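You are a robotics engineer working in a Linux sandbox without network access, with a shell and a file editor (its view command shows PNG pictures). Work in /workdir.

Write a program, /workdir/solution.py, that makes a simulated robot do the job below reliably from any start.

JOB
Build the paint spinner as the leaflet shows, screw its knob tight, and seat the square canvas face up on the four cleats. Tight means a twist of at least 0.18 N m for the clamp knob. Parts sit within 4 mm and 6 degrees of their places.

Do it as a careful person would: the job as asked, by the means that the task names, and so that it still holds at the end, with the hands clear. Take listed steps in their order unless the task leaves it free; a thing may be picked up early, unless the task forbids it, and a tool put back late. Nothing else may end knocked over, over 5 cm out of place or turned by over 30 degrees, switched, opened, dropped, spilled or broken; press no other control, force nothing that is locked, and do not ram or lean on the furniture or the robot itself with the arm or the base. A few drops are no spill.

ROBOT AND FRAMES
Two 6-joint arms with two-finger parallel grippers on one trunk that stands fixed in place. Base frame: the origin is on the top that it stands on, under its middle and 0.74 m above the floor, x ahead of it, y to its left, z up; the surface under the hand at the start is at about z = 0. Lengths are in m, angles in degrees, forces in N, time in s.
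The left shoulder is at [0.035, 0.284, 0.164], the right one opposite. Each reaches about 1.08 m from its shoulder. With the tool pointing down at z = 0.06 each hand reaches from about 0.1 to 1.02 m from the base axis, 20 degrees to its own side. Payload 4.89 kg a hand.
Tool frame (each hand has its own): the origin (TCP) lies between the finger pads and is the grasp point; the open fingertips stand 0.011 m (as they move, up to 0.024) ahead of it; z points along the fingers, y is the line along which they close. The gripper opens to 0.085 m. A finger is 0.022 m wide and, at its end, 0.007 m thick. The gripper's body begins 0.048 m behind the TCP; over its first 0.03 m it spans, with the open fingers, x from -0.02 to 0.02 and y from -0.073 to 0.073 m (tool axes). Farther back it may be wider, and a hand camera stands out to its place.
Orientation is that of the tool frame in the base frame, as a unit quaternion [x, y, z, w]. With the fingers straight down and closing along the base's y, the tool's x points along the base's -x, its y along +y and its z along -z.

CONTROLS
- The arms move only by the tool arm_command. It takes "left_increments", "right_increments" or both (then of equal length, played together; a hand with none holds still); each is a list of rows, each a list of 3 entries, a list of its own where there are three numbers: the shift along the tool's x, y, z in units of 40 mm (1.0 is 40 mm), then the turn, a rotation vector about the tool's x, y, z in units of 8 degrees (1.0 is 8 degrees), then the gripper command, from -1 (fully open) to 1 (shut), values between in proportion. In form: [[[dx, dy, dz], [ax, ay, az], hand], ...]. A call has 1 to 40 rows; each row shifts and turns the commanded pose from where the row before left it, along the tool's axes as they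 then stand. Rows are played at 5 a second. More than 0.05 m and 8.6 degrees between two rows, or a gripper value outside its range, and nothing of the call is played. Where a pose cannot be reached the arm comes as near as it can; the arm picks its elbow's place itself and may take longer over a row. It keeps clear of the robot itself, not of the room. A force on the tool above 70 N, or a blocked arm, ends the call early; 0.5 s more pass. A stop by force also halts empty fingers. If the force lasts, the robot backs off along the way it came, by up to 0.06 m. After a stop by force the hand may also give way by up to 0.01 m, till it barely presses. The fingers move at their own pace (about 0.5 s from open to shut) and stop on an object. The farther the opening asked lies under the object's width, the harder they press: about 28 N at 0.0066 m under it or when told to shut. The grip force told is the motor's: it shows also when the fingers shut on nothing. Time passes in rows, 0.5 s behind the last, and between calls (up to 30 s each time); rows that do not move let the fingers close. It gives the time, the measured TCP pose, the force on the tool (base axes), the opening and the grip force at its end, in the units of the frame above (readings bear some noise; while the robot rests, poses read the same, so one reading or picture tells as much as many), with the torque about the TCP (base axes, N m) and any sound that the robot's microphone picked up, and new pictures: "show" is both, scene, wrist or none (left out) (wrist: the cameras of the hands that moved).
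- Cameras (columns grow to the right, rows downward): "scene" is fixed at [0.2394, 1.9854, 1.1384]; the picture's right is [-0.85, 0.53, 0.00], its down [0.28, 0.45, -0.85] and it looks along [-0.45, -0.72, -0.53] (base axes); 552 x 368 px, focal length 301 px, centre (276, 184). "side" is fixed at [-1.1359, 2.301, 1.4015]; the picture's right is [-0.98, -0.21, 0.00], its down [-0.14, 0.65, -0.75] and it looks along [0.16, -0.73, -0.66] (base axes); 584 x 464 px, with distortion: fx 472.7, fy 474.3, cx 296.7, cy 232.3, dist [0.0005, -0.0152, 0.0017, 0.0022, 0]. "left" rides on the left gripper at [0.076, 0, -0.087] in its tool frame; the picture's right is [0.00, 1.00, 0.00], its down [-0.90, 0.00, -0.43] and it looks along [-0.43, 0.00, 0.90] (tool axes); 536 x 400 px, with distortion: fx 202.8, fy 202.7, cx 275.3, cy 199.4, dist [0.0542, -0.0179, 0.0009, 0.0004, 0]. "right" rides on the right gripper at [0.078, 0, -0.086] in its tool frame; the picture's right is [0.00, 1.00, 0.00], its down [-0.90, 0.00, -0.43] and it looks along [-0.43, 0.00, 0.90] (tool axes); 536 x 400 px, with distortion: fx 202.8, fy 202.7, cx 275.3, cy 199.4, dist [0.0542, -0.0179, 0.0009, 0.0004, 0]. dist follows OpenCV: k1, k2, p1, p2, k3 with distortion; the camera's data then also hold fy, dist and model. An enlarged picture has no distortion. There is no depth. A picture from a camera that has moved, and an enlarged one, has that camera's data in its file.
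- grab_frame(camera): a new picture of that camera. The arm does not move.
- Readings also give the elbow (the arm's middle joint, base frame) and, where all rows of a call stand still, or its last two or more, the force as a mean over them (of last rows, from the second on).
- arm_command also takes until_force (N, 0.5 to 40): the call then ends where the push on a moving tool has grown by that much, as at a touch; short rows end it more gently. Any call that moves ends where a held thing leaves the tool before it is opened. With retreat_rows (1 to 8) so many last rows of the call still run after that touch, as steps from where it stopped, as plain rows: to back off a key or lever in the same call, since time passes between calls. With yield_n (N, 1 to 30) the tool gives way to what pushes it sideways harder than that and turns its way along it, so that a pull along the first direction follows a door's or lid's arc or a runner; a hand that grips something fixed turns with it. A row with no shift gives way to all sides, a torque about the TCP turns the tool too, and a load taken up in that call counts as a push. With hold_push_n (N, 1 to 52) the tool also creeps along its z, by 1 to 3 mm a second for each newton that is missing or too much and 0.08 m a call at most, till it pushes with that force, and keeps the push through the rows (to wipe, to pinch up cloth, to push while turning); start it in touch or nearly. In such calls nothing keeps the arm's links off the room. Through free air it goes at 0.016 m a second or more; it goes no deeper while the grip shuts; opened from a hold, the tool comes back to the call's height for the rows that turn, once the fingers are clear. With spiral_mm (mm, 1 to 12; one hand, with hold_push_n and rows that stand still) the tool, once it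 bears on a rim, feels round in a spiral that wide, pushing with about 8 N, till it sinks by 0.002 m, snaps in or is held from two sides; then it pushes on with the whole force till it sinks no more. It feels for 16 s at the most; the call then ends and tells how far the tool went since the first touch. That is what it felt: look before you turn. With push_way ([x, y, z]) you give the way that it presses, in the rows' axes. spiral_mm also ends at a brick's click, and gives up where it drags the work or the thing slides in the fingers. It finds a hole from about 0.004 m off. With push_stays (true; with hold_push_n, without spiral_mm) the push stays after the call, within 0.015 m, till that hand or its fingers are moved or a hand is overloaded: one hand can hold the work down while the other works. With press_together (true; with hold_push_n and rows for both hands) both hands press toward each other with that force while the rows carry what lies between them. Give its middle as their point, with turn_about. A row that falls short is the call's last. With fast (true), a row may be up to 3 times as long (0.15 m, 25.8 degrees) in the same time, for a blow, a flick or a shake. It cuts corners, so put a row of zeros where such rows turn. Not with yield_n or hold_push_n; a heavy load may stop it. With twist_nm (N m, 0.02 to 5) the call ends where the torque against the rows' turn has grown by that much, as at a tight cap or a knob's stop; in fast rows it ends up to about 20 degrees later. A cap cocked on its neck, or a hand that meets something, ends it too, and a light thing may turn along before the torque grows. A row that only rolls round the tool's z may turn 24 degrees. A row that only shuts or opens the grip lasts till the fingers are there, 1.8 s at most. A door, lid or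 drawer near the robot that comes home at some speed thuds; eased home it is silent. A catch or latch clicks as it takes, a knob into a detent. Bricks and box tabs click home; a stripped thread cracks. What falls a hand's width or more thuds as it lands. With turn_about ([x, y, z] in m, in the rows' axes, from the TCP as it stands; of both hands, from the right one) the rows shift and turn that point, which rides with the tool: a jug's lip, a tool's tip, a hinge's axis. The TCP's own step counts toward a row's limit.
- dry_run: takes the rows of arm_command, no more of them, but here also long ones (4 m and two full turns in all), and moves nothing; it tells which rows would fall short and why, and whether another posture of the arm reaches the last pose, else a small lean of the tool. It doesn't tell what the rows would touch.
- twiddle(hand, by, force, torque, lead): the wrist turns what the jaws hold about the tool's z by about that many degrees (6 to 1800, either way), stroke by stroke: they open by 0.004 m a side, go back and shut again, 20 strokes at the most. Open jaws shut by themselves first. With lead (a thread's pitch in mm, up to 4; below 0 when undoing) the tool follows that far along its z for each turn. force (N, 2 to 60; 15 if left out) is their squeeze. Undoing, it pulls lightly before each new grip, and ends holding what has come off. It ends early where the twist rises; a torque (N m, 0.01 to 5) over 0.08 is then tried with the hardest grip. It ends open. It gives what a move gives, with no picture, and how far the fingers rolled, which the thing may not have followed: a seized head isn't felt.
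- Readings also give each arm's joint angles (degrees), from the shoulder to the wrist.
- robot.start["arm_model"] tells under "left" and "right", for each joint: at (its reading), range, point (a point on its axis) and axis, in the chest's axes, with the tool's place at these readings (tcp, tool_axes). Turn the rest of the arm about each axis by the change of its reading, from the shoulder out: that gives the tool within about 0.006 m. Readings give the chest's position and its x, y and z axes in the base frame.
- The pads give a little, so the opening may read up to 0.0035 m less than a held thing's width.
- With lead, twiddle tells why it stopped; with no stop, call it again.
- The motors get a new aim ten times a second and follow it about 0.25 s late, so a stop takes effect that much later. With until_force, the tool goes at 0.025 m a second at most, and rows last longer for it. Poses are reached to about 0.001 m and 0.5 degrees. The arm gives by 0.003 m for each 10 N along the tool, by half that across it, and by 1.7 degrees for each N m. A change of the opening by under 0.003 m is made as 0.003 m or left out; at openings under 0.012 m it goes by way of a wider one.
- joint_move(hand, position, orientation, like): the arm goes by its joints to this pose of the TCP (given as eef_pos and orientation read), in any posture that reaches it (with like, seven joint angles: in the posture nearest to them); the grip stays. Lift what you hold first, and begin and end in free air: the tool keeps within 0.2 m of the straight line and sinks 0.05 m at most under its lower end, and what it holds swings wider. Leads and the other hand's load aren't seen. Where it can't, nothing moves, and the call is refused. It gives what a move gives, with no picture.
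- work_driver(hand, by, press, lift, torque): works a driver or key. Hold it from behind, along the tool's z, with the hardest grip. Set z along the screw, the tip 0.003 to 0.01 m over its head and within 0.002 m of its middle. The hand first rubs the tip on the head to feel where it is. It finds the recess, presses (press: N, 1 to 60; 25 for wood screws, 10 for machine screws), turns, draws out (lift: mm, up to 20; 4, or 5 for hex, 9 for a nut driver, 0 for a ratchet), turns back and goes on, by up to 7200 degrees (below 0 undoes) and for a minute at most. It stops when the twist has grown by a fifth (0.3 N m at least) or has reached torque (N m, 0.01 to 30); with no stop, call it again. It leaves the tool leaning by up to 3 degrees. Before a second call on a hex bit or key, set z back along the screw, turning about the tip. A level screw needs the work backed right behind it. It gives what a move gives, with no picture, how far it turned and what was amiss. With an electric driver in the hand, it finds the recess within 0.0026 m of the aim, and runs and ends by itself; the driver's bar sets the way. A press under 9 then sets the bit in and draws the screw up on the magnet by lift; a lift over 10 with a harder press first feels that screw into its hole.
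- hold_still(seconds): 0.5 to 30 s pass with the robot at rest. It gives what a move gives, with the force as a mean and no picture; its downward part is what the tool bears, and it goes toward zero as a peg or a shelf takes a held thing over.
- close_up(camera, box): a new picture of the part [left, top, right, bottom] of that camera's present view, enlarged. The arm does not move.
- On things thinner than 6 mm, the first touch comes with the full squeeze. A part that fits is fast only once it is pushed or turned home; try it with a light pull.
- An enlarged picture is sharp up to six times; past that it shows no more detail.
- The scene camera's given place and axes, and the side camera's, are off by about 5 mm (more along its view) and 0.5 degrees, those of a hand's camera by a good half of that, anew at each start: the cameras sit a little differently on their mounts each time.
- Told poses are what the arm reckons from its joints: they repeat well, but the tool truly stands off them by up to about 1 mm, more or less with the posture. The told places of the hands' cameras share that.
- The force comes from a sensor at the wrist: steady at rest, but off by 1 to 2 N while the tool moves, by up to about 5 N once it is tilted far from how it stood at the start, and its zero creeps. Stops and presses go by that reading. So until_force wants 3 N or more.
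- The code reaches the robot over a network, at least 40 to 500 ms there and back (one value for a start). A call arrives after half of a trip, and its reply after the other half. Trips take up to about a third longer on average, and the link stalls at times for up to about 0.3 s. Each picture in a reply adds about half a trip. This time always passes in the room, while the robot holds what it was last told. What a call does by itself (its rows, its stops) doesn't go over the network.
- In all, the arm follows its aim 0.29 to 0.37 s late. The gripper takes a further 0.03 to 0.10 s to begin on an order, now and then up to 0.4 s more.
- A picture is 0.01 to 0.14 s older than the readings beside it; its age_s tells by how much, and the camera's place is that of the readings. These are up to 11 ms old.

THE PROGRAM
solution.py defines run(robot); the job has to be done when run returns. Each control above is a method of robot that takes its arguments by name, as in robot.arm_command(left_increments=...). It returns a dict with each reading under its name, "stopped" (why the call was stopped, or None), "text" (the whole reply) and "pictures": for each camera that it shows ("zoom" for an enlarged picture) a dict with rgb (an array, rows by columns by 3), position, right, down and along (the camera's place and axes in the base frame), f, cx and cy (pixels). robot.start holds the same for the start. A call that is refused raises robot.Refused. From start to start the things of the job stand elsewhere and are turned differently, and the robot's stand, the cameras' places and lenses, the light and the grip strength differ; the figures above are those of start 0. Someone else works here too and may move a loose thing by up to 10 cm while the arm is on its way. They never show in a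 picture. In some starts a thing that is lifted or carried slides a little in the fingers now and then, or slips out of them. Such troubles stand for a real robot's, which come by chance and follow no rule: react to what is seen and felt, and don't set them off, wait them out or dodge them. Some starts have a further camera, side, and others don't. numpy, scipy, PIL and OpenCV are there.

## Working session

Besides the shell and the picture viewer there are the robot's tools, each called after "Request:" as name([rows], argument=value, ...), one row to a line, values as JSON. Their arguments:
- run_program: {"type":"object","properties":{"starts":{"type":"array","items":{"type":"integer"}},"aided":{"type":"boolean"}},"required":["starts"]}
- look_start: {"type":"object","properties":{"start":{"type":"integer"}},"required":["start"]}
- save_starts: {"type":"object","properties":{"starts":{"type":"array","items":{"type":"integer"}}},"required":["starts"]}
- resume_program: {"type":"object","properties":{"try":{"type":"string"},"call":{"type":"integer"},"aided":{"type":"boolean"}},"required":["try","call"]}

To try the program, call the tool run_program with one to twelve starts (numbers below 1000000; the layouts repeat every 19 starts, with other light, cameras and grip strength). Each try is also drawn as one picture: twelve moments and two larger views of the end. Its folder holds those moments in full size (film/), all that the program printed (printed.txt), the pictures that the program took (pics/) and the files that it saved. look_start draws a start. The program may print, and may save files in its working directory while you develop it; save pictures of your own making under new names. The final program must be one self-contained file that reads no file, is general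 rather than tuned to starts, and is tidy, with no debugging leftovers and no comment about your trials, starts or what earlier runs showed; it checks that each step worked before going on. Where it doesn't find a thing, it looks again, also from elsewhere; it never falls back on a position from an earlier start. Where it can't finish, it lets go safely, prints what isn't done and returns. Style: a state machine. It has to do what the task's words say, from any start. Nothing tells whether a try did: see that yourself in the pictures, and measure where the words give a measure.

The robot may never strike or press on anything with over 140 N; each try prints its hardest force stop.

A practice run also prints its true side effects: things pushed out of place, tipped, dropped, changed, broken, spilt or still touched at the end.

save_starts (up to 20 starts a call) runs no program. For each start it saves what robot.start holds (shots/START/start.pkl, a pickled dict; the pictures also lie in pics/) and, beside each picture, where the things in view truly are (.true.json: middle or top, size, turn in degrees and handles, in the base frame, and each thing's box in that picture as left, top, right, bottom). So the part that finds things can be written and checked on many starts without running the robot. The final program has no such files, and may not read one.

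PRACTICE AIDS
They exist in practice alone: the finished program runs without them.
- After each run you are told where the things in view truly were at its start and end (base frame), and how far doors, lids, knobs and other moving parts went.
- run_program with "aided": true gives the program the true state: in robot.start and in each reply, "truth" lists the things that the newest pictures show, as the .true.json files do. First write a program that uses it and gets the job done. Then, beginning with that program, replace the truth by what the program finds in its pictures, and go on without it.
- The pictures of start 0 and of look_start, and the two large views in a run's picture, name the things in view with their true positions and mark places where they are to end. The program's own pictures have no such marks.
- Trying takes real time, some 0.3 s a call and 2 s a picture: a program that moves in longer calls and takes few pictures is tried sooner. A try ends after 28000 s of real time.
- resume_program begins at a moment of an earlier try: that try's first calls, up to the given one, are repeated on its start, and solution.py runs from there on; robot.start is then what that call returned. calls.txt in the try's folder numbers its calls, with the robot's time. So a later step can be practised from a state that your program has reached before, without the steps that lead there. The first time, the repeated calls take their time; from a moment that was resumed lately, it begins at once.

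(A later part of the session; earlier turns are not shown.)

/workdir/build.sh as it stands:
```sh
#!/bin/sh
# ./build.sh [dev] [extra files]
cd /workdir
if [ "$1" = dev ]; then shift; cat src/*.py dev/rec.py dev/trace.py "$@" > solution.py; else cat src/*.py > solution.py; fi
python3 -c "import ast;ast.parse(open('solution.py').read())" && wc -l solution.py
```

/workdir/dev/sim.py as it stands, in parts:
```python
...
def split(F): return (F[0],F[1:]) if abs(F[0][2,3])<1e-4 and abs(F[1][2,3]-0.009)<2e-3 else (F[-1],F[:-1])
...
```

```bash
cd /workdir; cut -c1-200 runs/$(ls runs | tail -1)/log.txt | grep -v "^  *\(fit\|feel\)" | head -50
```

```text
  #1 hold_st right {'seconds': 0.5} [0.365, -0.4134, 0.5247] F [-0.4, 0.0, 0.3] w 0.0364  
AUDIT canvas #350 t768 cpu0
    is_seated v0 sh 0.16 False canvas None 
SURVEY canvas #352 t772 cpu1
    inspect_canvas v9 sh 0.00 True canvas [ 372.8 -435.4   82.1] t90 y-99
     [('canvas', ([373, -435, 82], 89))]
AUDIT canvas #374 t834 cpu30
    locate v10 sh 0.57  hub [270.9  14.9  72.8] t0 y-43 
    is_seated v11 sh 0.81 True cleat [320.6 -33.5 100.4] t0 y-43 
    is_seated v12 sh 0.81 True cleat [220.8  62.3 100.4] t0 y137 
    is_seated v13 sh 0.77 True cleat [317.9  65.8  99.3] t0 y47 
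    is_seated v14 sh 0.81 True cleat [223.7 -36.8 100.7] t0 y-133 
PLAN canvas #380 t838 cpu31
    plan right  cost 1.0+9.1 lean 10/90 w 17 [-20. -23. 137. 115. 100.  79.] [ -2.  15. 138.  64.  19.  90.]
APPROACH canvas #380 t838 cpu31
    locate v15 sh 0.57  hub [271.1  14.7  72.8] t0 y-42 
    inspect_canvas v16 sh 0.89 True canvas [ 371.8 -435.5   81.4] t89 y-99
    inspect v16 sh 0.89 True canvas [ 371.8 -435.5   81.4] t89 y-99 
GRASP canvas #385 t846 cpu32
  #388 arm_com right {'until_force': 5} [0.3715, -0.4383, 0.1604] F [-0.4, 0.2, 0.3] w 0.0352  
  #390 arm_com right {'until_force': 12} [0.371, -0.4382, 0.2156] F [-0.4, -0.3, -1.4] w 0.0168  
CARRY canvas #390 t858 cpu32
INSERT canvas #392 t867 cpu33
    locate v17 sh 0.52  hub [271.1  14.   72.8] t0 y-42 
    gauge v18 sh 0.94  canvas [271.2  15.  162.7] t0 y-177 d [ 1.7 -1.  -0.9] r [-0.2 -0.2  0. ] w 16.8
CHECK canvas #413 t901 cpu33
    is_seated v19 sh 0.95 True canvas None 
AUDIT  #414 t901 cpu33
    is_seated v20 sh 0.94 True canvas None 
    locate v21 sh 0.75  hub [271.6  14.8  72.8] t0 y-42 
    under v22-25 missing 0
FINISH  #423 t916 cpu34
```

```bash
cd /workdir; cat > dev/ends.py <<'E'
import sys,glob,cv2,numpy as np
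rows=[]
for d in sorted(sum((glob.glob('/workdir/runs/%s*'%r) for r in sys.argv[1:]),[]),key=lambda d:(d.split('/')[-1][:3],int(d.split('start')[1]))):
    f=sorted(glob.glob(d+'/pics/*_zoom.png'),key=lambda f:int(f.split('/')[-1].split('_')[0]))
    ims=[cv2.resize(cv2.imread(x),(140,105),interpolation=cv2.INTER_AREA) for x in f[-5:]]
    r=np.hstack(ims); cv2.putText(r,d.split('start')[1],(2,14),0,.55,(0,255,0),2); rows.append(r)
if len(rows)%2: rows.append(0*rows[0])
cv2.imwrite('/tmp/m.png',np.vstack([np.hstack([rows[i],np.zeros((105,8,3),np.uint8),rows[i+1]]) for i in range(0,len(rows),2)]))
E
python3 dev/ends.py 078 081
```

```text
(no output)
```

View /tmp/m.png

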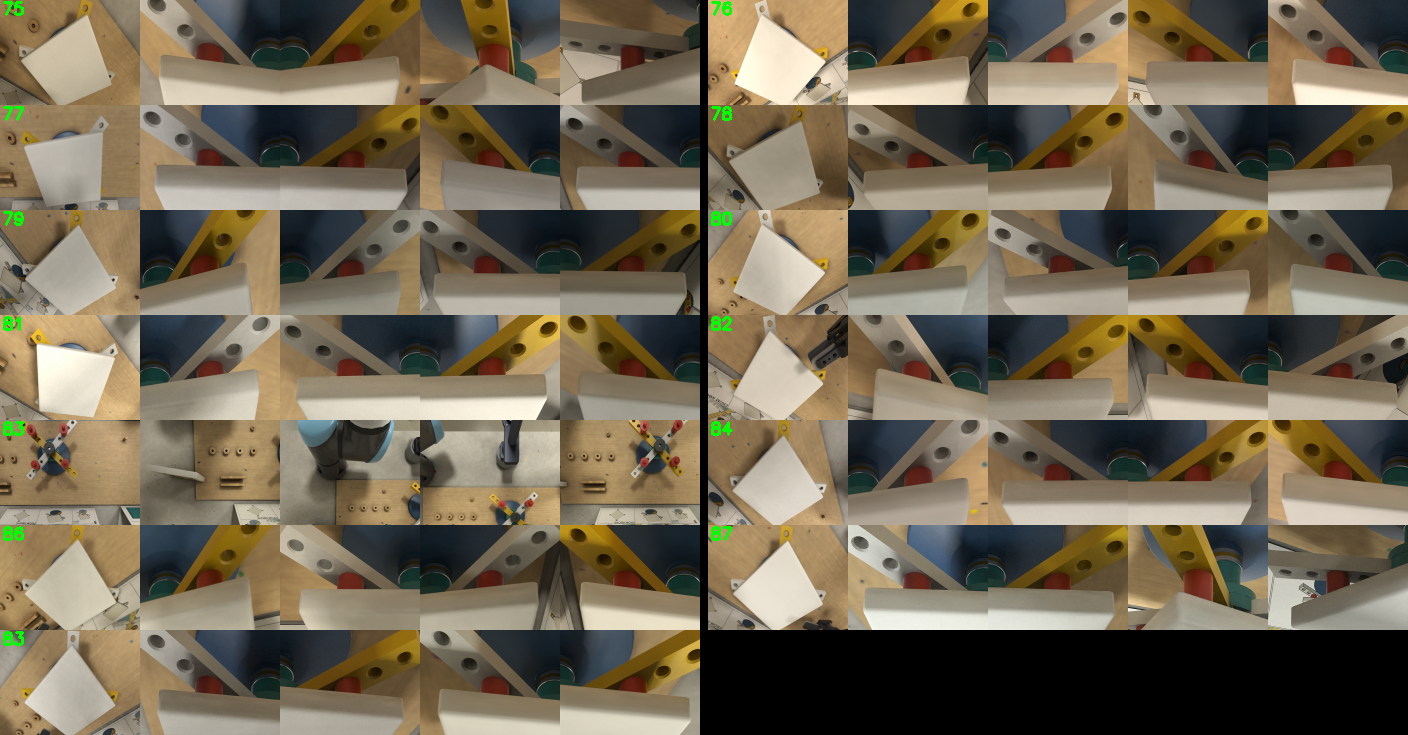

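```bash
cd /workdir; export OMP_NUM_THREADS=1 OPENBLAS_NUM_THREADS=1; timeout 560 python3 dev/sim.py 0-9 > /tmp/s0 2>&1 & timeout 560 python3 dev/sim.py 10-18 > /tmp/s1 2>&1; wait; cat /tmp/s0 /tmp/s1 | cut -c1-200 | tail -12; ./build.sh dev
```

```text
0 ok t650 cpu16 ['detour cleat'] 
5 ok t634 cpu14 ['detour cleat'] 
clean 8 of 10 time,cpu [612.75   12.625]
10 ok t600 cpu14 ['detour cleat'] 
14 ok t651 cpu26 ['canvas APPROACH: there is no free way to the spinner for both hands x2'] 
clean 7 of 9 time,cpu [613.7143  14.7143]
2664 solution.py
```

Request:
run_program(starts=[88,89,90,91,92,93,94,95,96,97,98,99])

```text
start 88: the program ran to its end; ended at 961 s after 426 calls; force stops 0; side effects: none; picture: runs/082_start88/film.png
truly, at the start (base frame, m): spinner foot middle [0.382, 0.072, 0.037], turned -180.0 degrees; spinner hub middle [0.244, 0.365, 0.039], turned -49.0 degrees; lower arm middle [0.332, 0.303, 0.015], turned -95.0 degrees; upper arm middle [0.436, 0.329, 0.015], turned -92.0 degrees; canvas cleat middle [0.35, -0.12, 0.033], turned -122.0 degrees; canvas cleat middle [0.388, -0.266, 0.033], turned 158.0 degrees; canvas cleat middle [0.321, -0.374, 0.033], turned -148.0 degrees; canvas cleat middle [0.374, -0.322, 0.033], turned -172.0 degrees; square canvas middle [0.431, -0.263, 0.085], turned -89.0 degrees; clamp knob middle [0.264, -0.371, 0.017], turned -124.0 degrees; mailer leaflet middle [0.624, 0.485, 0.133], turned -90.0 degrees; spinner leaflet middle [0.629, -0.037, 0.133], turned -89.0 degrees; spinner board middle [0.344, -0.014, 0.017], turned -89.0 degrees
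truly, at the end (base frame, m): spinner foot middle [0.382, 0.072, 0.037], turned -180.0 degrees; thrust bearing middle [0.382, 0.072, 0.038], turned -35.0 degrees; spinner hub middle [0.382, 0.072, 0.073], turned 44.0 degrees; lower arm middle [0.382, 0.072, 0.081], turned -46.0 degrees; upper arm middle [0.382, 0.071, 0.081], turned 45.0 degrees; canvas cleat middle [0.333, 0.023, 0.1], turned -139.0 degrees; canvas cleat middle [0.431, 0.12, 0.1], turned 146.0 degrees; square canvas middle [0.382, 0.072, 0.122], turned 179.0 degrees
GRASP: the cleat slipped out of the fingers
The spinner is built, its knob is tight and the canvas is seated.

start 89: the program ran to its end; ended at 819 s after 373 calls; force stops 0; side effects: none; picture: runs/082_start89/film.png
truly, at the start (base frame, m): spinner foot middle [0.37, 0.095, 0.037], turned 82.0 degrees; spinner hub middle [0.111, 0.154, 0.03], turned -112.0 degrees; lower arm middle [0.345, 0.33, 0.015], turned -90.0 degrees; upper arm middle [0.405, 0.33, 0.015], turned -90.0 degrees; canvas cleat middle [0.334, -0.032, 0.033], turned -96.0 degrees; canvas cleat middle [0.379, -0.225, 0.033], turned 96.0 degrees; canvas cleat middle [0.486, -0.275, 0.033], turned 173.0 degrees; canvas cleat middle [0.412, -0.309, 0.033], turned -94.0 degrees; square canvas middle [0.44, -0.185, 0.085], turned -90.0 degrees; clamp knob middle [0.092, -0.151, 0.008], turned 34.0 degrees; spinner leaflet middle [0.635, 0.05, 0.133], turned -89.0 degrees; spinner board middle [0.355, 0.065, 0.017], turned -90.0 degrees; mailer leaflet middle [0.624, 0.585, 0.133], turned -90.0 degrees
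truly, at the end (base frame, m): spinner foot middle [0.37, 0.095, 0.037], turned 82.0 degrees; thrust bearing middle [0.371, 0.095, 0.038], turned -91.0 degrees; spinner hub middle [0.37, 0.095, 0.073], turned -57.0 degrees; lower arm middle [0.37, 0.094, 0.081], turned -57.0 degrees; upper arm middle [0.37, 0.094, 0.081], turned 34.0 degrees; canvas cleat middle [0.313, 0.056, 0.1], turned -136.0 degrees; canvas cleat middle [0.428, 0.133, 0.1], turned 99.0 degrees; square canvas middle [0.371, 0.094, 0.122], turned -12.0 degrees
The spinner is built, its knob is tight and the canvas is seated.

start 90: the program ran to its end; ended at 1309 s after 640 calls; force stops 0; side effects: none; picture: runs/082_start90/film.png
truly, at the start (base frame, m): spinner foot middle [0.331, -0.058, 0.037], turned 144.0 degrees; spinner hub middle [0.209, 0.27, 0.039], turned -144.0 degrees; lower arm middle [0.34, 0.265, 0.015], turned -81.0 degrees; upper arm middle [0.483, 0.248, 0.015], turned -94.0 degrees; canvas cleat middle [0.476, 0.074, 0.033], turned -109.0 degrees; canvas cleat middle [0.478, -0.295, 0.033], turned -16.0 degrees; square canvas middle [0.44, -0.285, 0.085], turned -90.0 degrees; spinner leaflet middle [0.634, -0.029, 0.133], turned -90.0 degrees; mailer leaflet middle [0.624, 0.485, 0.133], turned -90.0 degrees; spinner board middle [0.355, -0.035, 0.017], turned -90.0 degrees
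truly, at the end (base frame, m): spinner foot middle [0.331, -0.058, 0.037], turned 144.0 degrees; spinner hub middle [0.332, -0.058, 0.073], turned -174.0 degrees; lower arm middle [0.332, -0.058, 0.081], turned 6.0 degrees; upper arm middle [0.332, -0.059, 0.081], turned -83.0 degrees; canvas cleat middle [0.263, -0.066, 0.1], turned -36.0 degrees; canvas cleat middle [0.401, -0.051, 0.1], turned 39.0 degrees; canvas cleat middle [0.727, -0.506, 0.019], turned -176.0 degrees; canvas cleat middle [0.34, -0.127, 0.1], turned -141.0 degrees; square canvas middle [0.44, -0.285, 0.085], turned -90.0 degrees; clamp knob middle [0.332, -0.058, 0.099], turned 144.0 degrees
CARRY: the cleat slipped out of the fingers
APPROACH: the cleat is not where it was
APPROACH: the cleat is not where it was
APPROACH: the cleat is not where it was
APPROACH: the cleat is not where it was
APPROACH: the cleat is not where it was
APPROACH: the cleat is not where it was
PLAN: there is no way to take hold of the cleat
PLAN: there is no way to take hold of the cleat
PLAN: there is no way to take hold of the cleat
PLAN: there is no way to take hold of the cleat
PLAN: there is no way to take hold of the cleat
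PLAN: there is no way to take hold of the cleat
Not done: put in a cleat; seat the canvas

start 91: the program ran to its end; ended at 1210 s after 461 calls; force stops 0; side effects: none; picture: runs/082_start91/film.png
truly, at the start (base frame, m): spinner foot middle [0.303, 0.042, 0.037], turned -73.0 degrees; spinner hub middle [0.228, 0.419, 0.039], turned -85.0 degrees; lower arm middle [0.295, 0.33, 0.015], turned -90.0 degrees; upper arm middle [0.337, 0.319, 0.015], turned -88.0 degrees; canvas cleat middle [0.436, 0.026, 0.033], turned 60.0 degrees; square canvas middle [0.39, -0.185, 0.085], turned -90.0 degrees; clamp knob middle [0.052, -0.082, 0.008], turned 177.0 degrees; spinner leaflet middle [0.58, 0.065, 0.133], turned -90.0 degrees; mailer leaflet middle [0.574, 0.585, 0.133], turned -90.0 degrees
truly, at the end (base frame, m): spinner foot middle [0.303, 0.042, 0.037], turned -73.0 degrees; thrust bearing middle [0.303, 0.042, 0.038], turned 98.0 degrees; spinner hub middle [0.303, 0.042, 0.073], turned -144.0 degrees; lower arm middle [0.303, 0.042, 0.081], turned -54.0 degrees; upper arm middle [0.303, 0.042, 0.081], turned 37.0 degrees; canvas cleat middle [0.262, 0.098, 0.1], turned -38.0 degrees; canvas cleat middle [0.248, 0.0, 0.1], turned 136.0 degrees; square canvas middle [0.303, 0.042, 0.122], turned 172.0 degrees
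CARRY: the upper arm slipped out of the fingers
CARRY: the cleat slipped out of the fingers
APPROACH: the cleat lies otherwise than it seemed to
The spinner is built, its knob is tight and the canvas is seated.

start 92: the program ran to its end; ended at 901 s after 392 calls; force stops 0; side effects: none; picture: runs/082_start92/film.png
truly, at the start (base frame, m): spinner foot middle [0.325, -0.009, 0.037], turned 101.0 degrees; spinner hub middle [0.213, 0.374, 0.039], turned -114.0 degrees; lower arm middle [0.345, 0.28, 0.015], turned -90.0 degrees; upper arm middle [0.439, 0.299, 0.015], turned -63.0 degrees; canvas cleat middle [0.402, -0.204, 0.033], turned 96.0 degrees; canvas cleat middle [0.481, -0.295, 0.033], turned 21.0 degrees; canvas cleat middle [0.388, -0.308, 0.033], turned -63.0 degrees; square canvas middle [0.44, -0.235, 0.085], turned -90.0 degrees; clamp knob middle [0.083, -0.09, 0.008], turned -152.0 degrees; spinner leaflet middle [0.637, 0.017, 0.133], turned -90.0 degrees; spinner board middle [0.355, 0.015, 0.017], turned -90.0 degrees
truly, at the end (base frame, m): spinner foot middle [0.325, -0.009, 0.037], turned 101.0 degrees; thrust bearing middle [0.325, -0.009, 0.038], turned -137.0 degrees; spinner hub middle [0.325, -0.009, 0.073], turned -171.0 degrees; lower arm middle [0.325, -0.01, 0.081], turned 9.0 degrees; upper arm middle [0.325, -0.009, 0.081], turned -80.0 degrees; canvas cleat middle [0.393, 0.001, 0.1], turned 17.0 degrees; canvas cleat middle [0.313, 0.059, 0.1], turned 8.0 degrees; canvas cleat middle [0.338, -0.077, 0.1], turned 20.0 degrees; square canvas middle [0.326, -0.009, 0.122], turned -35.0 degrees; clamp knob middle [0.325, -0.009, 0.099], turned -172.0 degrees
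AUDIT: a pose is out of reach
The spinner is built, its knob is tight and the canvas is seated.

start 93: the program ran to its end; ended at 871 s after 395 calls; force stops 0; side effects: none; picture: runs/082_start93/film.png
truly, at the start (base frame, m): spinner foot middle [0.438, -0.061, 0.037], turned -91.0 degrees; spinner hub middle [0.15, 0.237, 0.027], turned -125.0 degrees; lower arm middle [0.345, 0.23, 0.015], turned -90.0 degrees; upper arm middle [0.448, 0.257, 0.015], turned -99.0 degrees; canvas cleat middle [0.378, 0.075, 0.033], turned -31.0 degrees; canvas cleat middle [0.368, -0.477, 0.012], turned -162.0 degrees; canvas cleat middle [0.492, -0.357, 0.033], turned -172.0 degrees; canvas cleat middle [0.497, -0.267, 0.033], turned 95.0 degrees; square canvas middle [0.44, -0.285, 0.085], turned -90.0 degrees; spinner leaflet middle [0.637, -0.071, 0.133], turned -91.0 degrees; mailer leaflet middle [0.624, 0.485, 0.133], turned -90.0 degrees; spinner board middle [0.355, -0.035, 0.017], turned -90.0 degrees
truly, at the end (base frame, m): spinner foot middle [0.438, -0.061, 0.037], turned -91.0 degrees; thrust bearing middle [0.438, -0.062, 0.038], turned 96.0 degrees; spinner hub middle [0.438, -0.061, 0.073], turned -137.0 degrees; lower arm middle [0.438, -0.062, 0.081], turned -46.0 degrees; upper arm middle [0.438, -0.061, 0.081], turned 43.0 degrees; canvas cleat middle [0.486, -0.112, 0.1], turned -10.0 degrees; square canvas middle [0.438, -0.061, 0.122], turned 89.0 degrees
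APPROACH: the hub lies otherwise than it seemed to
The spinner is built, its knob is tight and the canvas is seated.

start 94: the program ran to its end; ended at 864 s after 385 calls; force stops 0; side effects: none; picture: runs/082_start94/film.png
truly, at the start (base frame, m): spinner foot middle [0.321, -0.091, 0.037], turned 13.0 degrees; thrust bearing middle [0.135, 0.046, 0.005], turned 169.0 degrees; spinner hub middle [0.26, 0.135, 0.039], turned -27.0 degrees; lower arm middle [0.32, 0.297, 0.015], turned -126.0 degrees; upper arm middle [0.449, 0.286, 0.015], turned 101.0 degrees; brass washer middle [0.245, -0.215, 0.019], turned -90.0 degrees; canvas cleat middle [0.482, -0.088, 0.033], turned -36.0 degrees; canvas cleat middle [0.432, -0.394, 0.033], turned -89.0 degrees; canvas cleat middle [0.485, -0.349, 0.033], turned 27.0 degrees; canvas cleat middle [0.385, -0.421, 0.033], turned -61.0 degrees; square canvas middle [0.44, -0.285, 0.085], turned -90.0 degrees; clamp knob middle [0.098, -0.104, 0.008], turned -114.0 degrees; spinner leaflet middle [0.63, -0.035, 0.133], turned -90.0 degrees; mailer leaflet middle [0.624, 0.485, 0.133], turned -90.0 degrees; spinner board middle [0.355, -0.035, 0.017], turned -90.0 degrees
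truly, at the end (base frame, m): spinner foot middle [0.321, -0.091, 0.037], turned 13.0 degrees; thrust bearing middle [0.321, -0.091, 0.038], turned 175.0 degrees; spinner hub middle [0.321, -0.091, 0.073], turned 22.0 degrees; lower arm middle [0.321, -0.091, 0.081], turned -67.0 degrees; upper arm middle [0.321, -0.091, 0.081], turned -156.0 degrees; brass washer middle [0.322, -0.091, 0.089], turned -95.0 degrees; canvas cleat middle [0.385, -0.063, 0.1], turned 63.0 degrees; canvas cleat middle [0.257, -0.119, 0.1], turned 129.0 degrees; canvas cleat middle [0.294, -0.027, 0.1], turned 50.0 degrees; canvas cleat middle [0.348, -0.154, 0.1], turned -22.0 degrees; square canvas middle [0.32, -0.091, 0.122], turned -22.0 degrees; clamp knob middle [0.321, -0.091, 0.099], turned 171.0 degrees
The spinner is built, its knob is tight and the canvas is seated.

start 95: the program ran to its end; ended at 873 s after 387 calls; force stops 0; side effects: none; picture: runs/082_start95/film.png
truly, at the start (base frame, m): spinner foot middle [0.404, -0.049, 0.037], turned 136.0 degrees; thrust bearing middle [0.301, 0.145, 0.014], turned 17.0 degrees; spinner hub middle [0.239, 0.3, 0.039], turned 38.0 degrees; lower arm middle [0.484, 0.207, 0.015], turned -96.0 degrees; upper arm middle [0.405, 0.23, 0.015], turned -90.0 degrees; canvas cleat middle [0.491, -0.198, 0.033], turned 113.0 degrees; canvas cleat middle [0.381, -0.429, 0.033], turned 125.0 degrees; canvas cleat middle [0.302, -0.416, 0.021], turned 157.0 degrees; canvas cleat middle [0.387, -0.306, 0.033], turned -112.0 degrees; square canvas middle [0.44, -0.285, 0.085], turned -90.0 degrees; clamp knob middle [0.076, -0.092, 0.008], turned 112.0 degrees; spinner leaflet middle [0.63, -0.035,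 0.133], turned -90.0 degrees; spinner board middle [0.355, -0.035, 0.017], turned -90.0 degrees; mailer leaflet middle [0.624, 0.485, 0.133], turned -90.0 degrees
truly, at the end (base frame, m): spinner foot middle [0.404, -0.049, 0.037], turned 136.0 degrees; thrust bearing middle [0.403, -0.049, 0.038], turned 22.0 degrees; spinner hub middle [0.404, -0.049, 0.073], turned 65.0 degrees; lower arm middle [0.404, -0.049, 0.081], turned -23.0 degrees; upper arm middle [0.404, -0.049, 0.081], turned -114.0 degrees; canvas cleat middle [0.34, -0.022, 0.1], turned -164.0 degrees; canvas cleat middle [0.468, -0.078, 0.1], turned -126.0 degrees; canvas cleat middle [0.433, 0.014, 0.1], turned -108.0 degrees; square canvas middle [0.404, -0.049, 0.122], turned 21.0 degrees; clamp knob middle [0.404, -0.049, 0.099], turned -41.0 degrees
The spinner is built, its knob is tight and the canvas is seated.

start 96: the program ran to its end; ended at 1072 s after 548 calls; force stops 0; side effects: none; picture: runs/082_start96/film.png
truly, at the start (base frame, m): spinner foot middle [0.379, -0.049, 0.037], turned 92.0 degrees; thrust bearing middle [0.308, -0.15, 0.014], turned 74.0 degrees; spinner hub middle [0.207, -0.002, 0.039], turned -85.0 degrees; lower arm middle [0.344, 0.205, 0.015], turned 91.0 degrees; upper arm middle [0.429, 0.235, 0.015], turned -105.0 degrees; brass washer middle [0.245, -0.215, 0.019], turned -90.0 degrees; canvas cleat middle [0.401, -0.191, 0.033], turned 167.0 degrees; canvas cleat middle [0.318, -0.419, 0.033], turned -146.0 degrees; canvas cleat middle [0.457, -0.387, 0.033], turned 89.0 degrees; canvas cleat middle [0.403, -0.261, 0.033], turned 82.0 degrees; square canvas middle [0.44, -0.285, 0.085], turned -90.0 degrees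; clamp knob middle [0.098, -0.03, 0.008], turned -107.0 degrees; spinner leaflet middle [0.633, -0.065, 0.133], turned -90.0 degrees; mailer leaflet middle [0.624, 0.485, 0.133], turned -90.0 degrees; spinner board middle [0.355, -0.035, 0.017], turned -90.0 degrees
truly, at the end (base frame, m): spinner foot middle [0.379, -0.049, 0.037], turned 92.0 degrees; thrust bearing middle [0.379, -0.049, 0.038], turned 60.0 degrees; spinner hub middle [0.379, -0.048, 0.073], turned -124.0 degrees; lower arm middle [0.414, -0.075, 0.079], turned 146.0 degrees; upper arm middle [0.429, 0.235, 0.015], turned -105.0 degrees; brass washer middle [0.245, -0.215, 0.019], turned -90.0 degrees; canvas cleat middle [0.401, -0.191, 0.033], turned 167.0 degrees; canvas cleat middle [0.318, -0.419, 0.033], turned -146.0 degrees; canvas cleat middle [0.457, -0.387, 0.033], turned 89.0 degrees; canvas cleat middle [0.403, -0.261, 0.033], turned 82.0 degrees; square canvas middle [0.44, -0.285, 0.085], turned -90.0 degrees; clamp knob middle [0.098, -0.03, 0.008], turned -107.0 degrees
APPROACH: the lower arm is not where it was
CHECK: the lower arm does not sit in its place
APPROACH: the lower arm is not where it was
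APPROACH: the lower arm is not where it was
APPROACH: the lower arm is not where it was
APPROACH: the lower arm is not where it was
SURVEY: not found: lower arm
APPROACH: the lower arm is not where it was
APPROACH: the lower arm is not where it was
APPROACH: the lower arm is not where it was
APPROACH: the lower arm is not where it was
SURVEY: not found: lower arm
APPROACH: the lower arm is not where it was
Not done: lay the lower arm into the hub; lay the upper arm across it; put the washer on the stud; start the knob on the stud; screw the knob tight; put in a cleat; put in a cleat; put in a cleat; put in a cleat; seat the canvas

start 97: the program ran to its end; ended at 623 s after 310 calls; force stops 0; side effects: none; picture: runs/082_start97/film.png
truly, at the start (base frame, m): spinner foot middle [0.37, 0.057, 0.037], turned 77.0 degrees; thrust bearing middle [0.301, 0.206, 0.014], turned -159.0 degrees; spinner hub middle [0.2, 0.135, 0.039], turned -60.0 degrees; lower arm middle [0.321, 0.392, 0.015], turned -89.0 degrees; upper arm middle [0.417, 0.415, 0.015], turned -72.0 degrees; brass washer middle [0.245, -0.115, 0.019], turned -90.0 degrees; canvas cleat middle [0.325, -0.105, 0.034], turned -90.0 degrees; canvas cleat middle [0.5, -0.167, 0.033], turned 87.0 degrees; canvas cleat middle [0.424, -0.307, 0.033], turned -85.0 degrees; canvas cleat middle [0.399, -0.229, 0.033], turned 13.0 degrees; square canvas middle [0.44, -0.185, 0.085], turned -90.0 degrees; clamp knob middle [0.178, -0.237, 0.01], turned 49.0 degrees; mailer leaflet middle [0.624, 0.585, 0.133], turned -90.0 degrees; spinner leaflet middle [0.63, 0.065, 0.133], turned -90.0 degrees; spinner board middle [0.355, 0.065, 0.017], turned -90.0 degrees
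truly, at the end (base frame, m): spinner foot middle [0.37, 0.057, 0.037], turned 77.0 degrees; thrust bearing middle [0.37, 0.057, 0.038], turned -165.0 degrees; spinner hub middle [0.37, 0.057, 0.073], turned -49.0 degrees; lower arm middle [0.37, 0.057, 0.081], turned -50.0 degrees; upper arm middle [0.37, 0.057, 0.081], turned 40.0 degrees; brass washer middle [0.402, 0.241, 0.011], turned 127.0 degrees; canvas cleat middle [0.325, -0.105, 0.034], turned -90.0 degrees; canvas cleat middle [0.5, -0.167, 0.033], turned 87.0 degrees; canvas cleat middle [0.424, -0.307, 0.033], turned -85.0 degrees; canvas cleat middle [0.399, -0.229, 0.033], turned 13.0 degrees; square canvas middle [0.44, -0.185, 0.085], turned -90.0 degrees; clamp knob middle [0.178, -0.237, 0.01], turned 49.0 degrees
GRASP: the upper arm slipped out of the fingers
GRASP: the upper arm slipped out of the fingers
CARRY: the washer slipped out of the fingers
APPROACH: the washer is not where it was
APPROACH: the washer is not where it was
APPROACH: the washer is not where it was
APPROACH: the washer is not where it was
APPROACH: the washer is not where it was
APPROACH: the washer is not where it was
APPROACH: the washer is not where it was
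APPROACH: the washer lies otherwise than it seemed to
GRASP: the fingers did not close on the washer as they should
APPROACH: the washer lies otherwise than it seemed to
GRASP: the fingers did not close on the washer as they should
Not done: put the washer on the stud; start the knob on the stud; screw the knob tight; put in a cleat; put in a cleat; put in a cleat; put in a cleat; seat the canvas

start 98: the program ran to its end; ended at 873 s after 380 calls; force stops 0; side effects: none; picture: runs/082_start98/film.png
truly, at the start (base frame, m): spinner foot middle [0.358, 0.081, 0.037], turned 131.0 degrees; spinner hub middle [0.172, 0.28, 0.039], turned 143.0 degrees; lower arm middle [0.275, 0.314, 0.015], turned -85.0 degrees; upper arm middle [0.419, 0.318, 0.015], turned 93.0 degrees; canvas cleat middle [0.41, -0.118, 0.033], turned -117.0 degrees; canvas cleat middle [0.329, -0.259, 0.033], turned 117.0 degrees; canvas cleat middle [0.434, -0.222, 0.033], turned 54.0 degrees; canvas cleat middle [0.306, -0.37, 0.033], turned -55.0 degrees; square canvas middle [0.39, -0.235, 0.085], turned -90.0 degrees; spinner leaflet middle [0.585, -0.007, 0.133], turned -91.0 degrees; mailer leaflet middle [0.574, 0.535, 0.133], turned -90.0 degrees; spinner board middle [0.305, 0.015, 0.017], turned -90.0 degrees
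truly, at the end (base frame, m): spinner foot middle [0.358, 0.081, 0.037], turned 131.0 degrees; thrust bearing middle [0.358, 0.081, 0.038], turned -100.0 degrees; spinner hub middle [0.358, 0.081, 0.073], turned 145.0 degrees; lower arm middle [0.358, 0.081, 0.081], turned -34.0 degrees; upper arm middle [0.357, 0.081, 0.081], turned -124.0 degrees; canvas cleat middle [0.396, 0.139, 0.1], turned 103.0 degrees; canvas cleat middle [0.3, 0.12, 0.1], turned -41.0 degrees; square canvas middle [0.357, 0.081, 0.122], turned -169.0 degrees
APPROACH: the lower arm is not where it was
APPROACH: the lower arm lies otherwise than it seemed to
The spinner is built, its knob is tight and the canvas is seated.

start 99: the program ran to its end; ended at 987 s after 364 calls; force stops 0; side effects: none; picture: runs/082_start99/film.png
truly, at the start (base frame, m): spinner foot middle [0.32, 0.065, 0.037], turned -90.0 degrees; spinner hub middle [0.204, 0.37, 0.039], turned -35.0 degrees; lower arm middle [0.346, 0.432, 0.015], turned 75.0 degrees; upper arm middle [0.445, 0.376, 0.015], turned -86.0 degrees; canvas cleat middle [0.461, 0.167, 0.033], turned -105.0 degrees; canvas cleat middle [0.494, -0.184, 0.033], turned -19.0 degrees; square canvas middle [0.44, -0.185, 0.085], turned -90.0 degrees; spinner leaflet middle [0.63, 0.065, 0.133], turned -90.0 degrees; mailer leaflet middle [0.624, 0.585, 0.133], turned -90.0 degrees; spinner board middle [0.355, 0.065, 0.017], turned -90.0 degrees
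truly, at the end (base frame, m): spinner foot middle [0.32, 0.065, 0.037], turned -90.0 degrees; thrust bearing middle [0.32, 0.065, 0.038], turned 48.0 degrees; spinner hub middle [0.32, 0.065, 0.073], turned 149.0 degrees; lower arm middle [0.32, 0.065, 0.081], turned -31.0 degrees; upper arm middle [0.319, 0.065, 0.081], turned -120.0 degrees; canvas cleat middle [0.355, 0.124, 0.1], turned -18.0 degrees; square canvas middle [0.319, 0.065, 0.122], turned -166.0 degrees
The spinner is built, its knob is tight and the canvas is seated.
```

```bash
cd /workdir; awk '/PLAN lower arm/{f=1} f' runs/082_start96/log.txt | grep -v "^     \[\|^RECOVER\|^PLAN" | cut -c1-150 | head -44
```

```text
    plan left  cost 0.1+0.0 lean 0/0 w 22 [ 22.   3. 140. 142.  90. -67.] [ 42.  23. 100. 123.  90.   7.]
APPROACH lower arm #88 t171 cpu13
    inspect v33 sh 0.76 False lower arm [370.2 304.2  15. ] t0 y91 
TROUBLE approach the lower arm is not where it was
    plan left  cost 0.3+0.0 lean 0/0 w 22 [  4.  -2. 145. 143.  90. -85.] [ 42.  23. 100. 123.  90.   7.]
APPROACH lower arm #93 t181 cpu14
    inspect v34 sh 0.54 True lower arm [370.1 301.6  15.1] t0 y91 
GRASP lower arm #96 t186 cpu14
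  #100 arm_com left {'until_force': 5} [0.3696, 0.2581, 0.0345] F [-0.2, 0.7, -0.1] w 0.04  
  #102 arm_com left {'until_force': 12} [0.3703, 0.258, 0.0747] F [-0.3, 0.1, -1.3] w 0.0218  
CARRY lower arm #102 t198 cpu14
    gauge v36 sh 0.52  lower arm [369.7 301.6  55.2] t0 y91 d [ 0.1 -1.1 -0.1] r [-0.1  0.3 -0. ] w 21.8
INSERT lower arm #105 t203 cpu14
    locate v37 sh 0.78  hub [379.9 -50.2  72.8] t0 y147 
    gauge v39 sh 0.47  lower arm [377.7 -50.5 150.4] t0 y145 d [-0.1 -1.  -0.1] r [-0.  -0.   0.2] w 21.8
  #113 arm_com left {'until_force': 9, 'yield_n': 1.5} [0.4165, -0.0734, 0.1007] F [0.1, -0.5, -0.1] w 0.0218  
CHECK lower arm #115 t218 cpu15
    locate v40 sh 0.47  hub [379.6 -49.3  72.8] t0 y146 
    is_seated v41 sh 0.30 False lower arm None 
TROUBLE check the lower arm does not sit in its place
AUDIT lower arm #117 t218 cpu15
    locate v42 sh 0.44  hub [378.5 -48.9  72.8] t0 y147 
    is_seated v43 sh 0.09 False lower arm None 
SURVEY lower arm #121 t229 cpu16
    plan left  cost 0.0+0.0 lean 0/0 w 22 [ 41.  31.  95. 126.  90.   8.] [ 41.  23. 100. 123.  90.   8.]
APPROACH lower arm #142 t267 cpu19
    inspect v53 sh 0.23 False lower arm None 
TROUBLE approach the lower arm is not where it was
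SURVEY lower arm #147 t279 cpu19
    plan right  cost 0.1+0.1 lean 0/0 w 22 [ 25.  15. 120. 135.  90.  58.] [ 29.   9. 119. 128.  90.  62.]
APPROACH lower arm #191 t358 cpu27
    inspect v73 sh 0.66 False lower arm None 
TROUBLE approach the lower arm is not where it was
SURVEY lower arm #196 t374 cpu28
    plan right  cost 0.2+0.1 lean 0/0 w 22 [  26.   17.  118.  135.   90. -105.] [ 38.   8. 120. 128.  90.  71.]
APPROACH lower arm #240 t451 cpu36
    inspect v93 sh 0.71 False lower arm [403.7 -61.8  34. ] t0 y145 
TROUBLE approach the lower arm is not where it was
    plan left  cost 3.0+0.0 lean 0/0 w 22 [ 41.  29.  98. 128.  90.   6.] [ 41.  23. 100. 123.  90.   8.]
APPROACH lower arm #245 t470 cpu36
    inspect v95 sh 0.27 False lower arm None 
TROUBLE approach the lower arm is not where it was
SURVEY lower arm #251 t488 cpu37
TROUBLE survey not found: lower arm
```

```bash
cd /workdir; python3 dev/show.py 82_96:32,33,34,36,39,41 3x400; grep -n "def arm_shape" -A22 src/d_shapes.py; grep -n "^class Shape" -A62 src/d_shapes.py; grep -n "^WASHER\|^BEARING\|^LOWER_ARM\|^UPPER_ARM\|^ARM_HOLES\|^HOLE" -A2 src/d_shapes.py
```

```text
129:def arm_shape(name, colour, notch_up):
130-    low, high = (0, 6) if notch_up else (6, 12)
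131-    face = 12 if notch_up else 0
132-    sides = [((-122, 12 - face), (122, 12 - face)), ((-11.5, 6), (11.5, 6))]
133-    sides += [((s * x, z), (s * x2, z2)) for s in (-1, 1)
134-              for x, z, x2, z2 in ((11.5, face, 122, face), (122, 0, 122, 12), (11.5, 6, 11.5, face))]
135-    lines = [((x, y, z), (x2, y, z2)) for y in (-11, 11) for (x, z), (x2, z2) in sides]
136-    lines += [((s * x, -11, z), (s * x, 11, z)) for s in (-1, 1) for x, z in ((122, 0), (122, 12), (11.5, face))]
137-    return Shape(name, colour, symmetry=180, lines=lines,
138-                 bulk=[block((-122, -11.5), (-11, 11), (0, 12)), block((11.5, 122), (-11, 11), (0, 12)),
139-                       block((-12, 12), (-11, 11), (low, high))],
140-                 rings=[(s * x, r, z) for s in (-1, 1) for x in ARM_HOLES for r, z in HOLE_RINGS]
141-                 + [(0, 4.4, high), (0, 5.7, low)])
142-
143-
144-FOOT = Shape("foot", "blue", turned=[[(67.5, 0), (67.5, 7), (30, 19)], [(17, 19), (17, 24)],
145-                                     [(6, 24), (6, 54.5), (4.5, 56)]])
146-SPINDLE_TIP = Shape("spindle", turned=[[(6, 54.5), (4.5, 56)]])
147-BEARING = Shape("bearing", "grey", turned=[[(15.9, 0), (15.9, 10)]],
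148-                rings=[(0, 7.2, 0), (0, 15.9, 3.4), (0, 15.9, 6.6), (0, 7.2, 10)])
149-LUG = np.array([(x, y, z) for near, z in ((11.5, 32), (11.5, 39.7), (13.3, 42.5))
150-                for x, y in ((near, near), (near, 26.1), (26.1, near))]) * MM
151-HUB = Shape("hub", "teal", symmetry=90, rings=[(0, 7.5, 0)],
58:class Shape:
59-    """A rigid thing as convex solids, with the edges that show in pictures.
60-
61-    `turned` are profiles about its z axis, `blocks` solids with sharp edges, `bulk` solids whose
62-    edges do not show; `rings` (x, radius, z) and `lines` are further edges, all in millimetres.
63-    Of a `rounded` shape only the silhouette shows.
64-    """
65-
66-    def __init__(self, name, colour=None, turned=(), blocks=(), bulk=(), rings=(), lines=(), symmetry=0,
67-                 rounded=False):
68-        self.name, self.colour, self.symmetry, self.rounded = name, colour, symmetry, rounded
69-        self.solids = [lathe(profile) for profile in turned] + list(blocks) + list(bulk)
70-        self.corners = np.vstack([solid.corners for solid in self.solids])
71-        self.middle = (self.corners.min(0) + self.corners.max(0)) / 2
72-        self.height = self.corners[:, 2].max()
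73-        self.radius = np.linalg.norm(self.corners - self.middle, axis=1).max()
74-        spacing = np.clip(self.radius / 14, 1.5 * MM, 4 * MM)
75-        points, tangents, flanks = [np.empty((0, 3))], [np.empty((0, 3))], [np.empty((0, 3))]
76-        for x, r, z in np.array(list(rings) + [(0, *p) for profile in turned for p in profile]).reshape(-1, 3) * MM:
77-            count = max(16, int(2 * np.pi * r / spacing))
78-            rim = np.array([heading(a) for a in np.arange(count) * 360 / count])
79-            points.append(rim * r + (x, 0, z))
80-            tangents.append(np.cross(UP, rim))
81-        for a, b in [edge for solid in blocks for edge in solid.edges()] + list(np.array(lines) * MM):
82-            points.append(self._spread(a, b, spacing))
83-            tangents.append(np.tile(unit(b - a), (len(points[-1]), 1)))
84-        for profile in turned:
85-            for a, b in zip(np.array(profile[:-1]) * MM, np.array(profile[1:]) * MM):
86-                along = self._spread(a, b, spacing)
87-                flanks.append(np.c_[along, np.full(len(along), (b[0] - a[0]) / (b[1] - a[1]))])
88-        self.points, self.tangents, self.flanks = np.vstack(points), np.vstack(tangents), np.vstack(flanks)
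89-
90-    @staticmethod
91-    def _spread(a, b, spacing):
92-        count = int(round(norm(b - a) / spacing))
93-        return a + np.outer((np.arange(count) + 0.5) / max(count, 1), b - a)
94-
95-    @functools.cached_property
96-    def skin(self):
97-        return np.vstack([solid.skin(0.012 if self.radius > 0.06 else 0.008) for solid in self.solids])
98-
99-    def outline(self, eye):
100-        """The points of its edges that show from this eye, and the edges' directions, in its frame."""
101-        r, z, slope = self.flanks.T
102-        cosine = (r + slope * (eye[2] - z)) / max(norm(eye[:2]), 1e-6)
103-        r, z, slope, cosine = (np.tile(v[np.abs(cosine) < 0.95], 2) for v in (r, z, slope, cosine))
104-        angle = np.arctan2(eye[1], eye[0]) + np.arccos(cosine) * np.repeat((-1, 1), len(r) // 2)
105-        rim = np.c_[np.cos(angle), np.sin(angle), 0 * angle]
106-        points = np.vstack([self.points, rim * r[:, None] + np.outer(z, UP)])
107-        tangents = np.vstack([self.tangents, unit(rim * slope[:, None] + UP)])
108-        shows = ~self.hides(points + 4 * MM * self.rounded * unit(points - eye), eye, -0.06 * MM)
109-        return points[shows], tangents[shows]
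110-
111-    def hides(self, points, eye, grown):
112-        hidden, rays = np.zeros(len(points), bool), unit(points - eye)
113-        for solid in self.solids:
114-            to = solid.middle - eye
115-            near = ~hidden & (to @ to - (rays @ to) ** 2 < (solid.radius + 2 * abs(grown)) ** 2)
116-            if near.any():
117-                hidden[near] = solid.hides(points[near], eye, grown)
118-        return hidden
119-
120-    def distance(self, points):
124:ARM_HOLES = (48, 69, 90, 111)       # mm from the middle of an arm; the cleats go into the second
125:HOLE_RINGS = ((5.6, 12), (4.25, 10.7), (4.25, 0))
126-THREAD_PITCH = 1.25                 # mm
127-
--
147:BEARING = Shape("bearing", "grey", turned=[[(15.9, 0), (15.9, 10)]],
148-                rings=[(0, 7.2, 0), (0, 15.9, 3.4), (0, 15.9, 6.6), (0, 7.2, 10)])
149-LUG = np.array([(x, y, z) for near, z in ((11.5, 32), (11.5, 39.7), (13.3, 42.5))
--
154:LOWER_ARM = arm_shape("lower arm", "white", notch_up=True)
155:UPPER_ARM = arm_shape("upper arm", "yellow", notch_up=False)
156:HOLE = Shape("hole", bulk=[block((-6, 6), (-6, 6), (10, 10.6))], rings=[(0, r, z) for r, z in HOLE_RINGS[:2]])
157:WASHER = Shape("washer", "brass", turned=[[(15, 0), (15.5, 0.5), (15.5, 3.5), (15, 4)]],
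158-               rings=[(0, 5.5, 0), (0, 5.5, 4)])
159-KNOB = Shape("knob", "black", turned=[[(9, 0), (9, 4.6)], [(17.6, 4.6), (17.3, 16)]], rings=[(0, 5.2, 0), (0, 4.3, 16)])
--
168:WASHER_STAND = np.array([-110, -180, 17]) * MM
169-RACK = pose(np.array([93.5, -250, 85]) * MM, turn((0, 0, -90)) @ turn((90, 0, 0)))   # the canvas in the board's rack
170-BUSHES = Shape("bushes", bulk=[lathe([(12.5, 9), (12.5, 21)], (-30, y), 8) for y in (-170, -225, -280, -335)])
```

View /tmp/m.png

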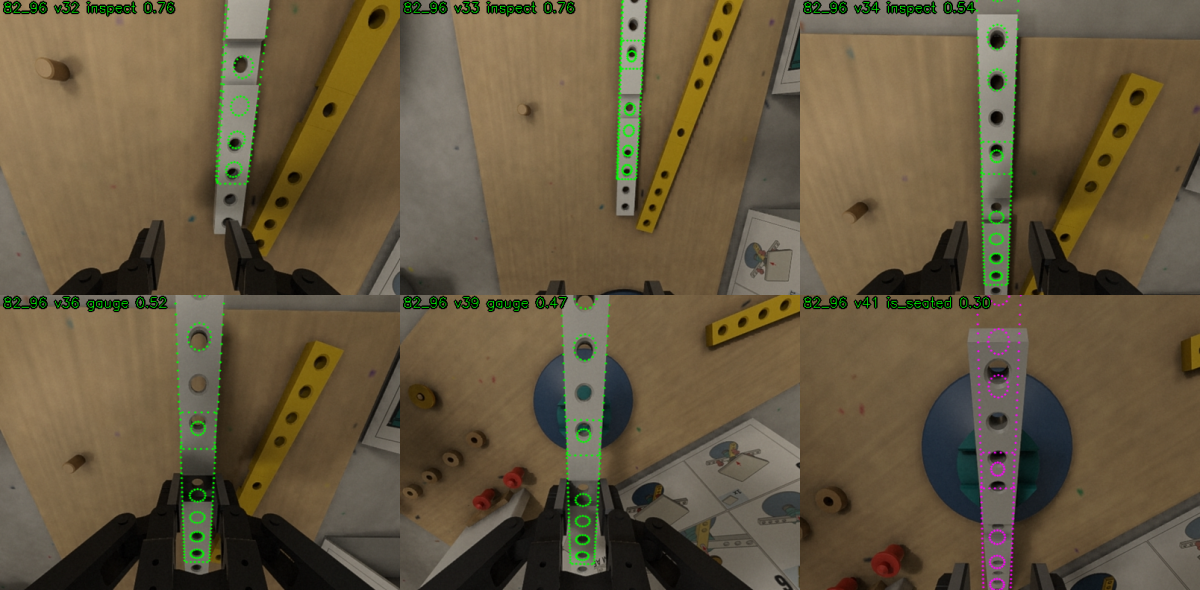

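```bash
cd /workdir; awk '/washer slipped/{f=1} f' runs/082_start97/log.txt | grep -v "^RECOVER\|^PLAN\|^APPROACH\|^TROUBLE" | cut -c1-130 | head -34; echo; awk '/cleat slipped/{f=1} f' runs/082_start90/log.txt | grep -v "^RECOVER\|^PLAN\|^APPROACH\|^TROUBLE\|is_seated\|feel" | cut -c1-130 | head -5;  grep -B7 "cleat slipped" runs/082_start90/log.txt | cut -c1-150; grep "^     \[\|inspect.*False" runs/082_start90/log.txt | sed -n 2,14p | cut -c1-150
```

```text
  #204 hold_st right {'seconds': 1.0} [0.4199, -0.3808, 0.3604] F [-0.4, 0.3, -0.2] w 0.0853  
AUDIT washer #204 t374 cpu27
    locate v68 sh 0.71  hub [370.   57.3  72.8] t0 y130 
    is_seated v69 sh 0.11 False washer None 
SURVEY washer #207 t377 cpu27
     [('washer', ([259, -130, 11], 0)), ('knob', ([180, -236, 11], 15)), ('cleat', ([326, -104, 33], 0)), ('cleat', ([425, -307, 3
    plan right  cost 2.3+0.0 lean 0/0 w 31 [  33.   -1.  144.  143.   90. -111.] [ 43.  17. 106. 123.  90.  24.]
    inspect v79 sh 0.91 False washer [ 258.5 -129.7   11. ] t0 y-5 
    plan right  cost 2.3+0.0 lean 0/0 w 31 [ 33.  -1. 144. 143.  90.  65.] [ 43.  17. 106. 123.  90.  15.]
    inspect v81 sh 0.88 False washer [ 259.8 -130.    11. ] t0 y-0 
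    plan left  cost 2.4+0.0 lean 0/0 w 31 [ 57.  26. 108. 134.  90.  16.] [ 33.   5. 120. 126.  90. -27.]
    inspect v83 sh 0.87 False washer [ 258.8 -130.1   11. ] t0 y5 
    plan left  cost 2.3+0.0 lean 0/0 w 31 [ 57.  26. 108. 134.  90. -15.] [ 33.   5. 120. 126.  90. -18.]
    inspect v85 sh 0.86 False washer [ 258.4 -130.3   11. ] t0 y3 
    plan right  cost 2.5+0.0 lean 0/0 w 31 [ 33.  -2. 145. 143.  90. 109.] [ 43.  17. 106. 123.  90.  -9.]
    inspect v87 sh 0.86 False washer [ 259.3 -130.6   11. ] t0 y-0 
    plan left  cost 2.9+0.0 lean 0/0 w 31 [  57.   26.  108.  134.   90. -151.] [ 33.   5. 120. 126.  90. -30.]
    inspect v89 sh 0.92 False washer [ 257.2 -128.9   11. ] t0 y-0 
    plan right  cost 3.3+0.5 lean 9/9 w 31 [ 41.   1. 141. 141. 100. -79.] [ 42.  21.  98. 109.  87.  17.]
    inspect v91 sh 0.89 False washer [ 259.2 -129.7   11. ] t0 y5 
    plan left  cost 4.4+0.0 lean 0/0 w 31 [ 57.  26. 108. 134.  90. 166.] [ 33.   5. 120. 126.  90. -18.]
    inspect v92 sh 0.51 True washer [ 258.  -128.1   11. ] t0 y5 
GRASP washer #272 t529 cpu37
  #275 arm_com left {'until_force': 5} [0.258, -0.128, 0.0338] F [0.3, -0.5, -0.2] w 0.0493  
  #277 arm_com left {'until_force': 12} [0.2579, -0.1281, 0.0664] F [0.0, -0.5, 0.0] w 0.0292  
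CARRY washer #277 t539 cpu37
    gauge v94 sh 0.70  washer [ 257.8 -128.5   46.2] t25 y6 d [ 0.1  0.2 -2.6] r [ -0.5 -24.9  -0.1] w 29.2
SET_ASIDE washer #279 t539 cpu37
  #281 arm_com left {'until_force': 4} [0.3862, 0.2454, 0.0343] F [-0.3, -0.4, -0.1] w 0.0288  
    plan right  cost 2.0+0.5 lean 14/9 w 31 [ 59.  45.  76. 120. 105. -91.] [ 42.  14. 114. 138.  88. -13.]
    inspect v95 sh 0.93 True washer [386.3 246.6  11.1] t0 y-135 
    plan left  cost 2.1+0.0 lean 0/0 w 31 [  7.   1. 142. 143.  90. -26.] [ 33.   5. 120. 126.  90. -20.]
    inspect v96 sh 0.79 True washer [385.3 247.1  11.1] t0 y-135 
GRASP washer #291 t582 cpu38

  #299 hold_st right {'seconds': 1.0} [0.5007, -0.2116, 0.146] F [0.4, -1.1, -0.4] w 0.0  
AUDIT cleat #299 t747 cpu26
    locate v82 sh 0.65  hub [332.6 -58.7  72.8] t0 y6 
SURVEY cleat #305 t751 cpu27
     [('cleat', ([620, -369, 24], 0)), ('canvas', ([440, -285, 85], 90))]
    inspect v80 sh 0.91 True cleat [ 477.7 -294.9   33. ] t0 y-0 
GRASP cleat #292 t731 cpu25
  #294 arm_com right {'until_force': 5} [0.4853, -0.2964, 0.058] F [0.3, -0.7, -0.1] w 0.0451  
  #296 arm_com right {'until_force': 12} [0.4854, -0.2965, 0.1072] F [0.1, -0.7, -0.6] w 0.0264  
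CARRY cleat #296 t742 cpu25
    gauge v81 sh 0.93  cleat [ 477.8 -295.6   80.8] t1 y-0 d [-0.8 -0.5  1. ] r [-0.3 -0.3 -0.2] w 26.4
  #298 arm_com right {} [0.5008, -0.2117, 0.1461] F [0.1, -0.5, -0.5] w 0.0 stopped in row 8 (right hand): the held thing left the tool; the commanded
TROUBLE carry the cleat slipped out of the fingers
     [('cleat', ([620, -369, 24], 0)), ('canvas', ([440, -285, 85], 90))]
    inspect v106 sh 0.54 False cleat [ 658.5 -416.4   24. ] t0 y-0 
    inspect v108 sh 0.38 False cleat [ 675.2 -423.2   24. ] t0 y0 
    inspect v110 sh 0.48 False cleat [ 690.1 -455.7   10.6] t77 y131 
    inspect v112 sh 0.47 False cleat [ 691.  -460.7   10.2] t74 y120 
    inspect v114 sh 0.52 False cleat [ 696.8 -470.9   10.5] t82 y110 
    inspect v116 sh 0.35 False cleat None 
     [('cleat', ([736, -519, 11], 76)), ('canvas', ([440, -285, 85], 90))]
     [('cleat', ([741, -516, 11], 76)), ('canvas', ([440, -285, 85], 90))]
     [('cleat', ([740, -517, 11], 75)), ('canvas', ([440, -285, 85], 90))]
     [('cleat', ([739, -517, 11], 76)), ('canvas', ([440, -285, 85], 90))]
     [('cleat', ([736, -519, 11], 76)), ('canvas', ([441, -285, 84], 90))]
     [('cleat', ([738, -519, 11], 75)), ('canvas', ([440, -285, 85], 90))]
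```

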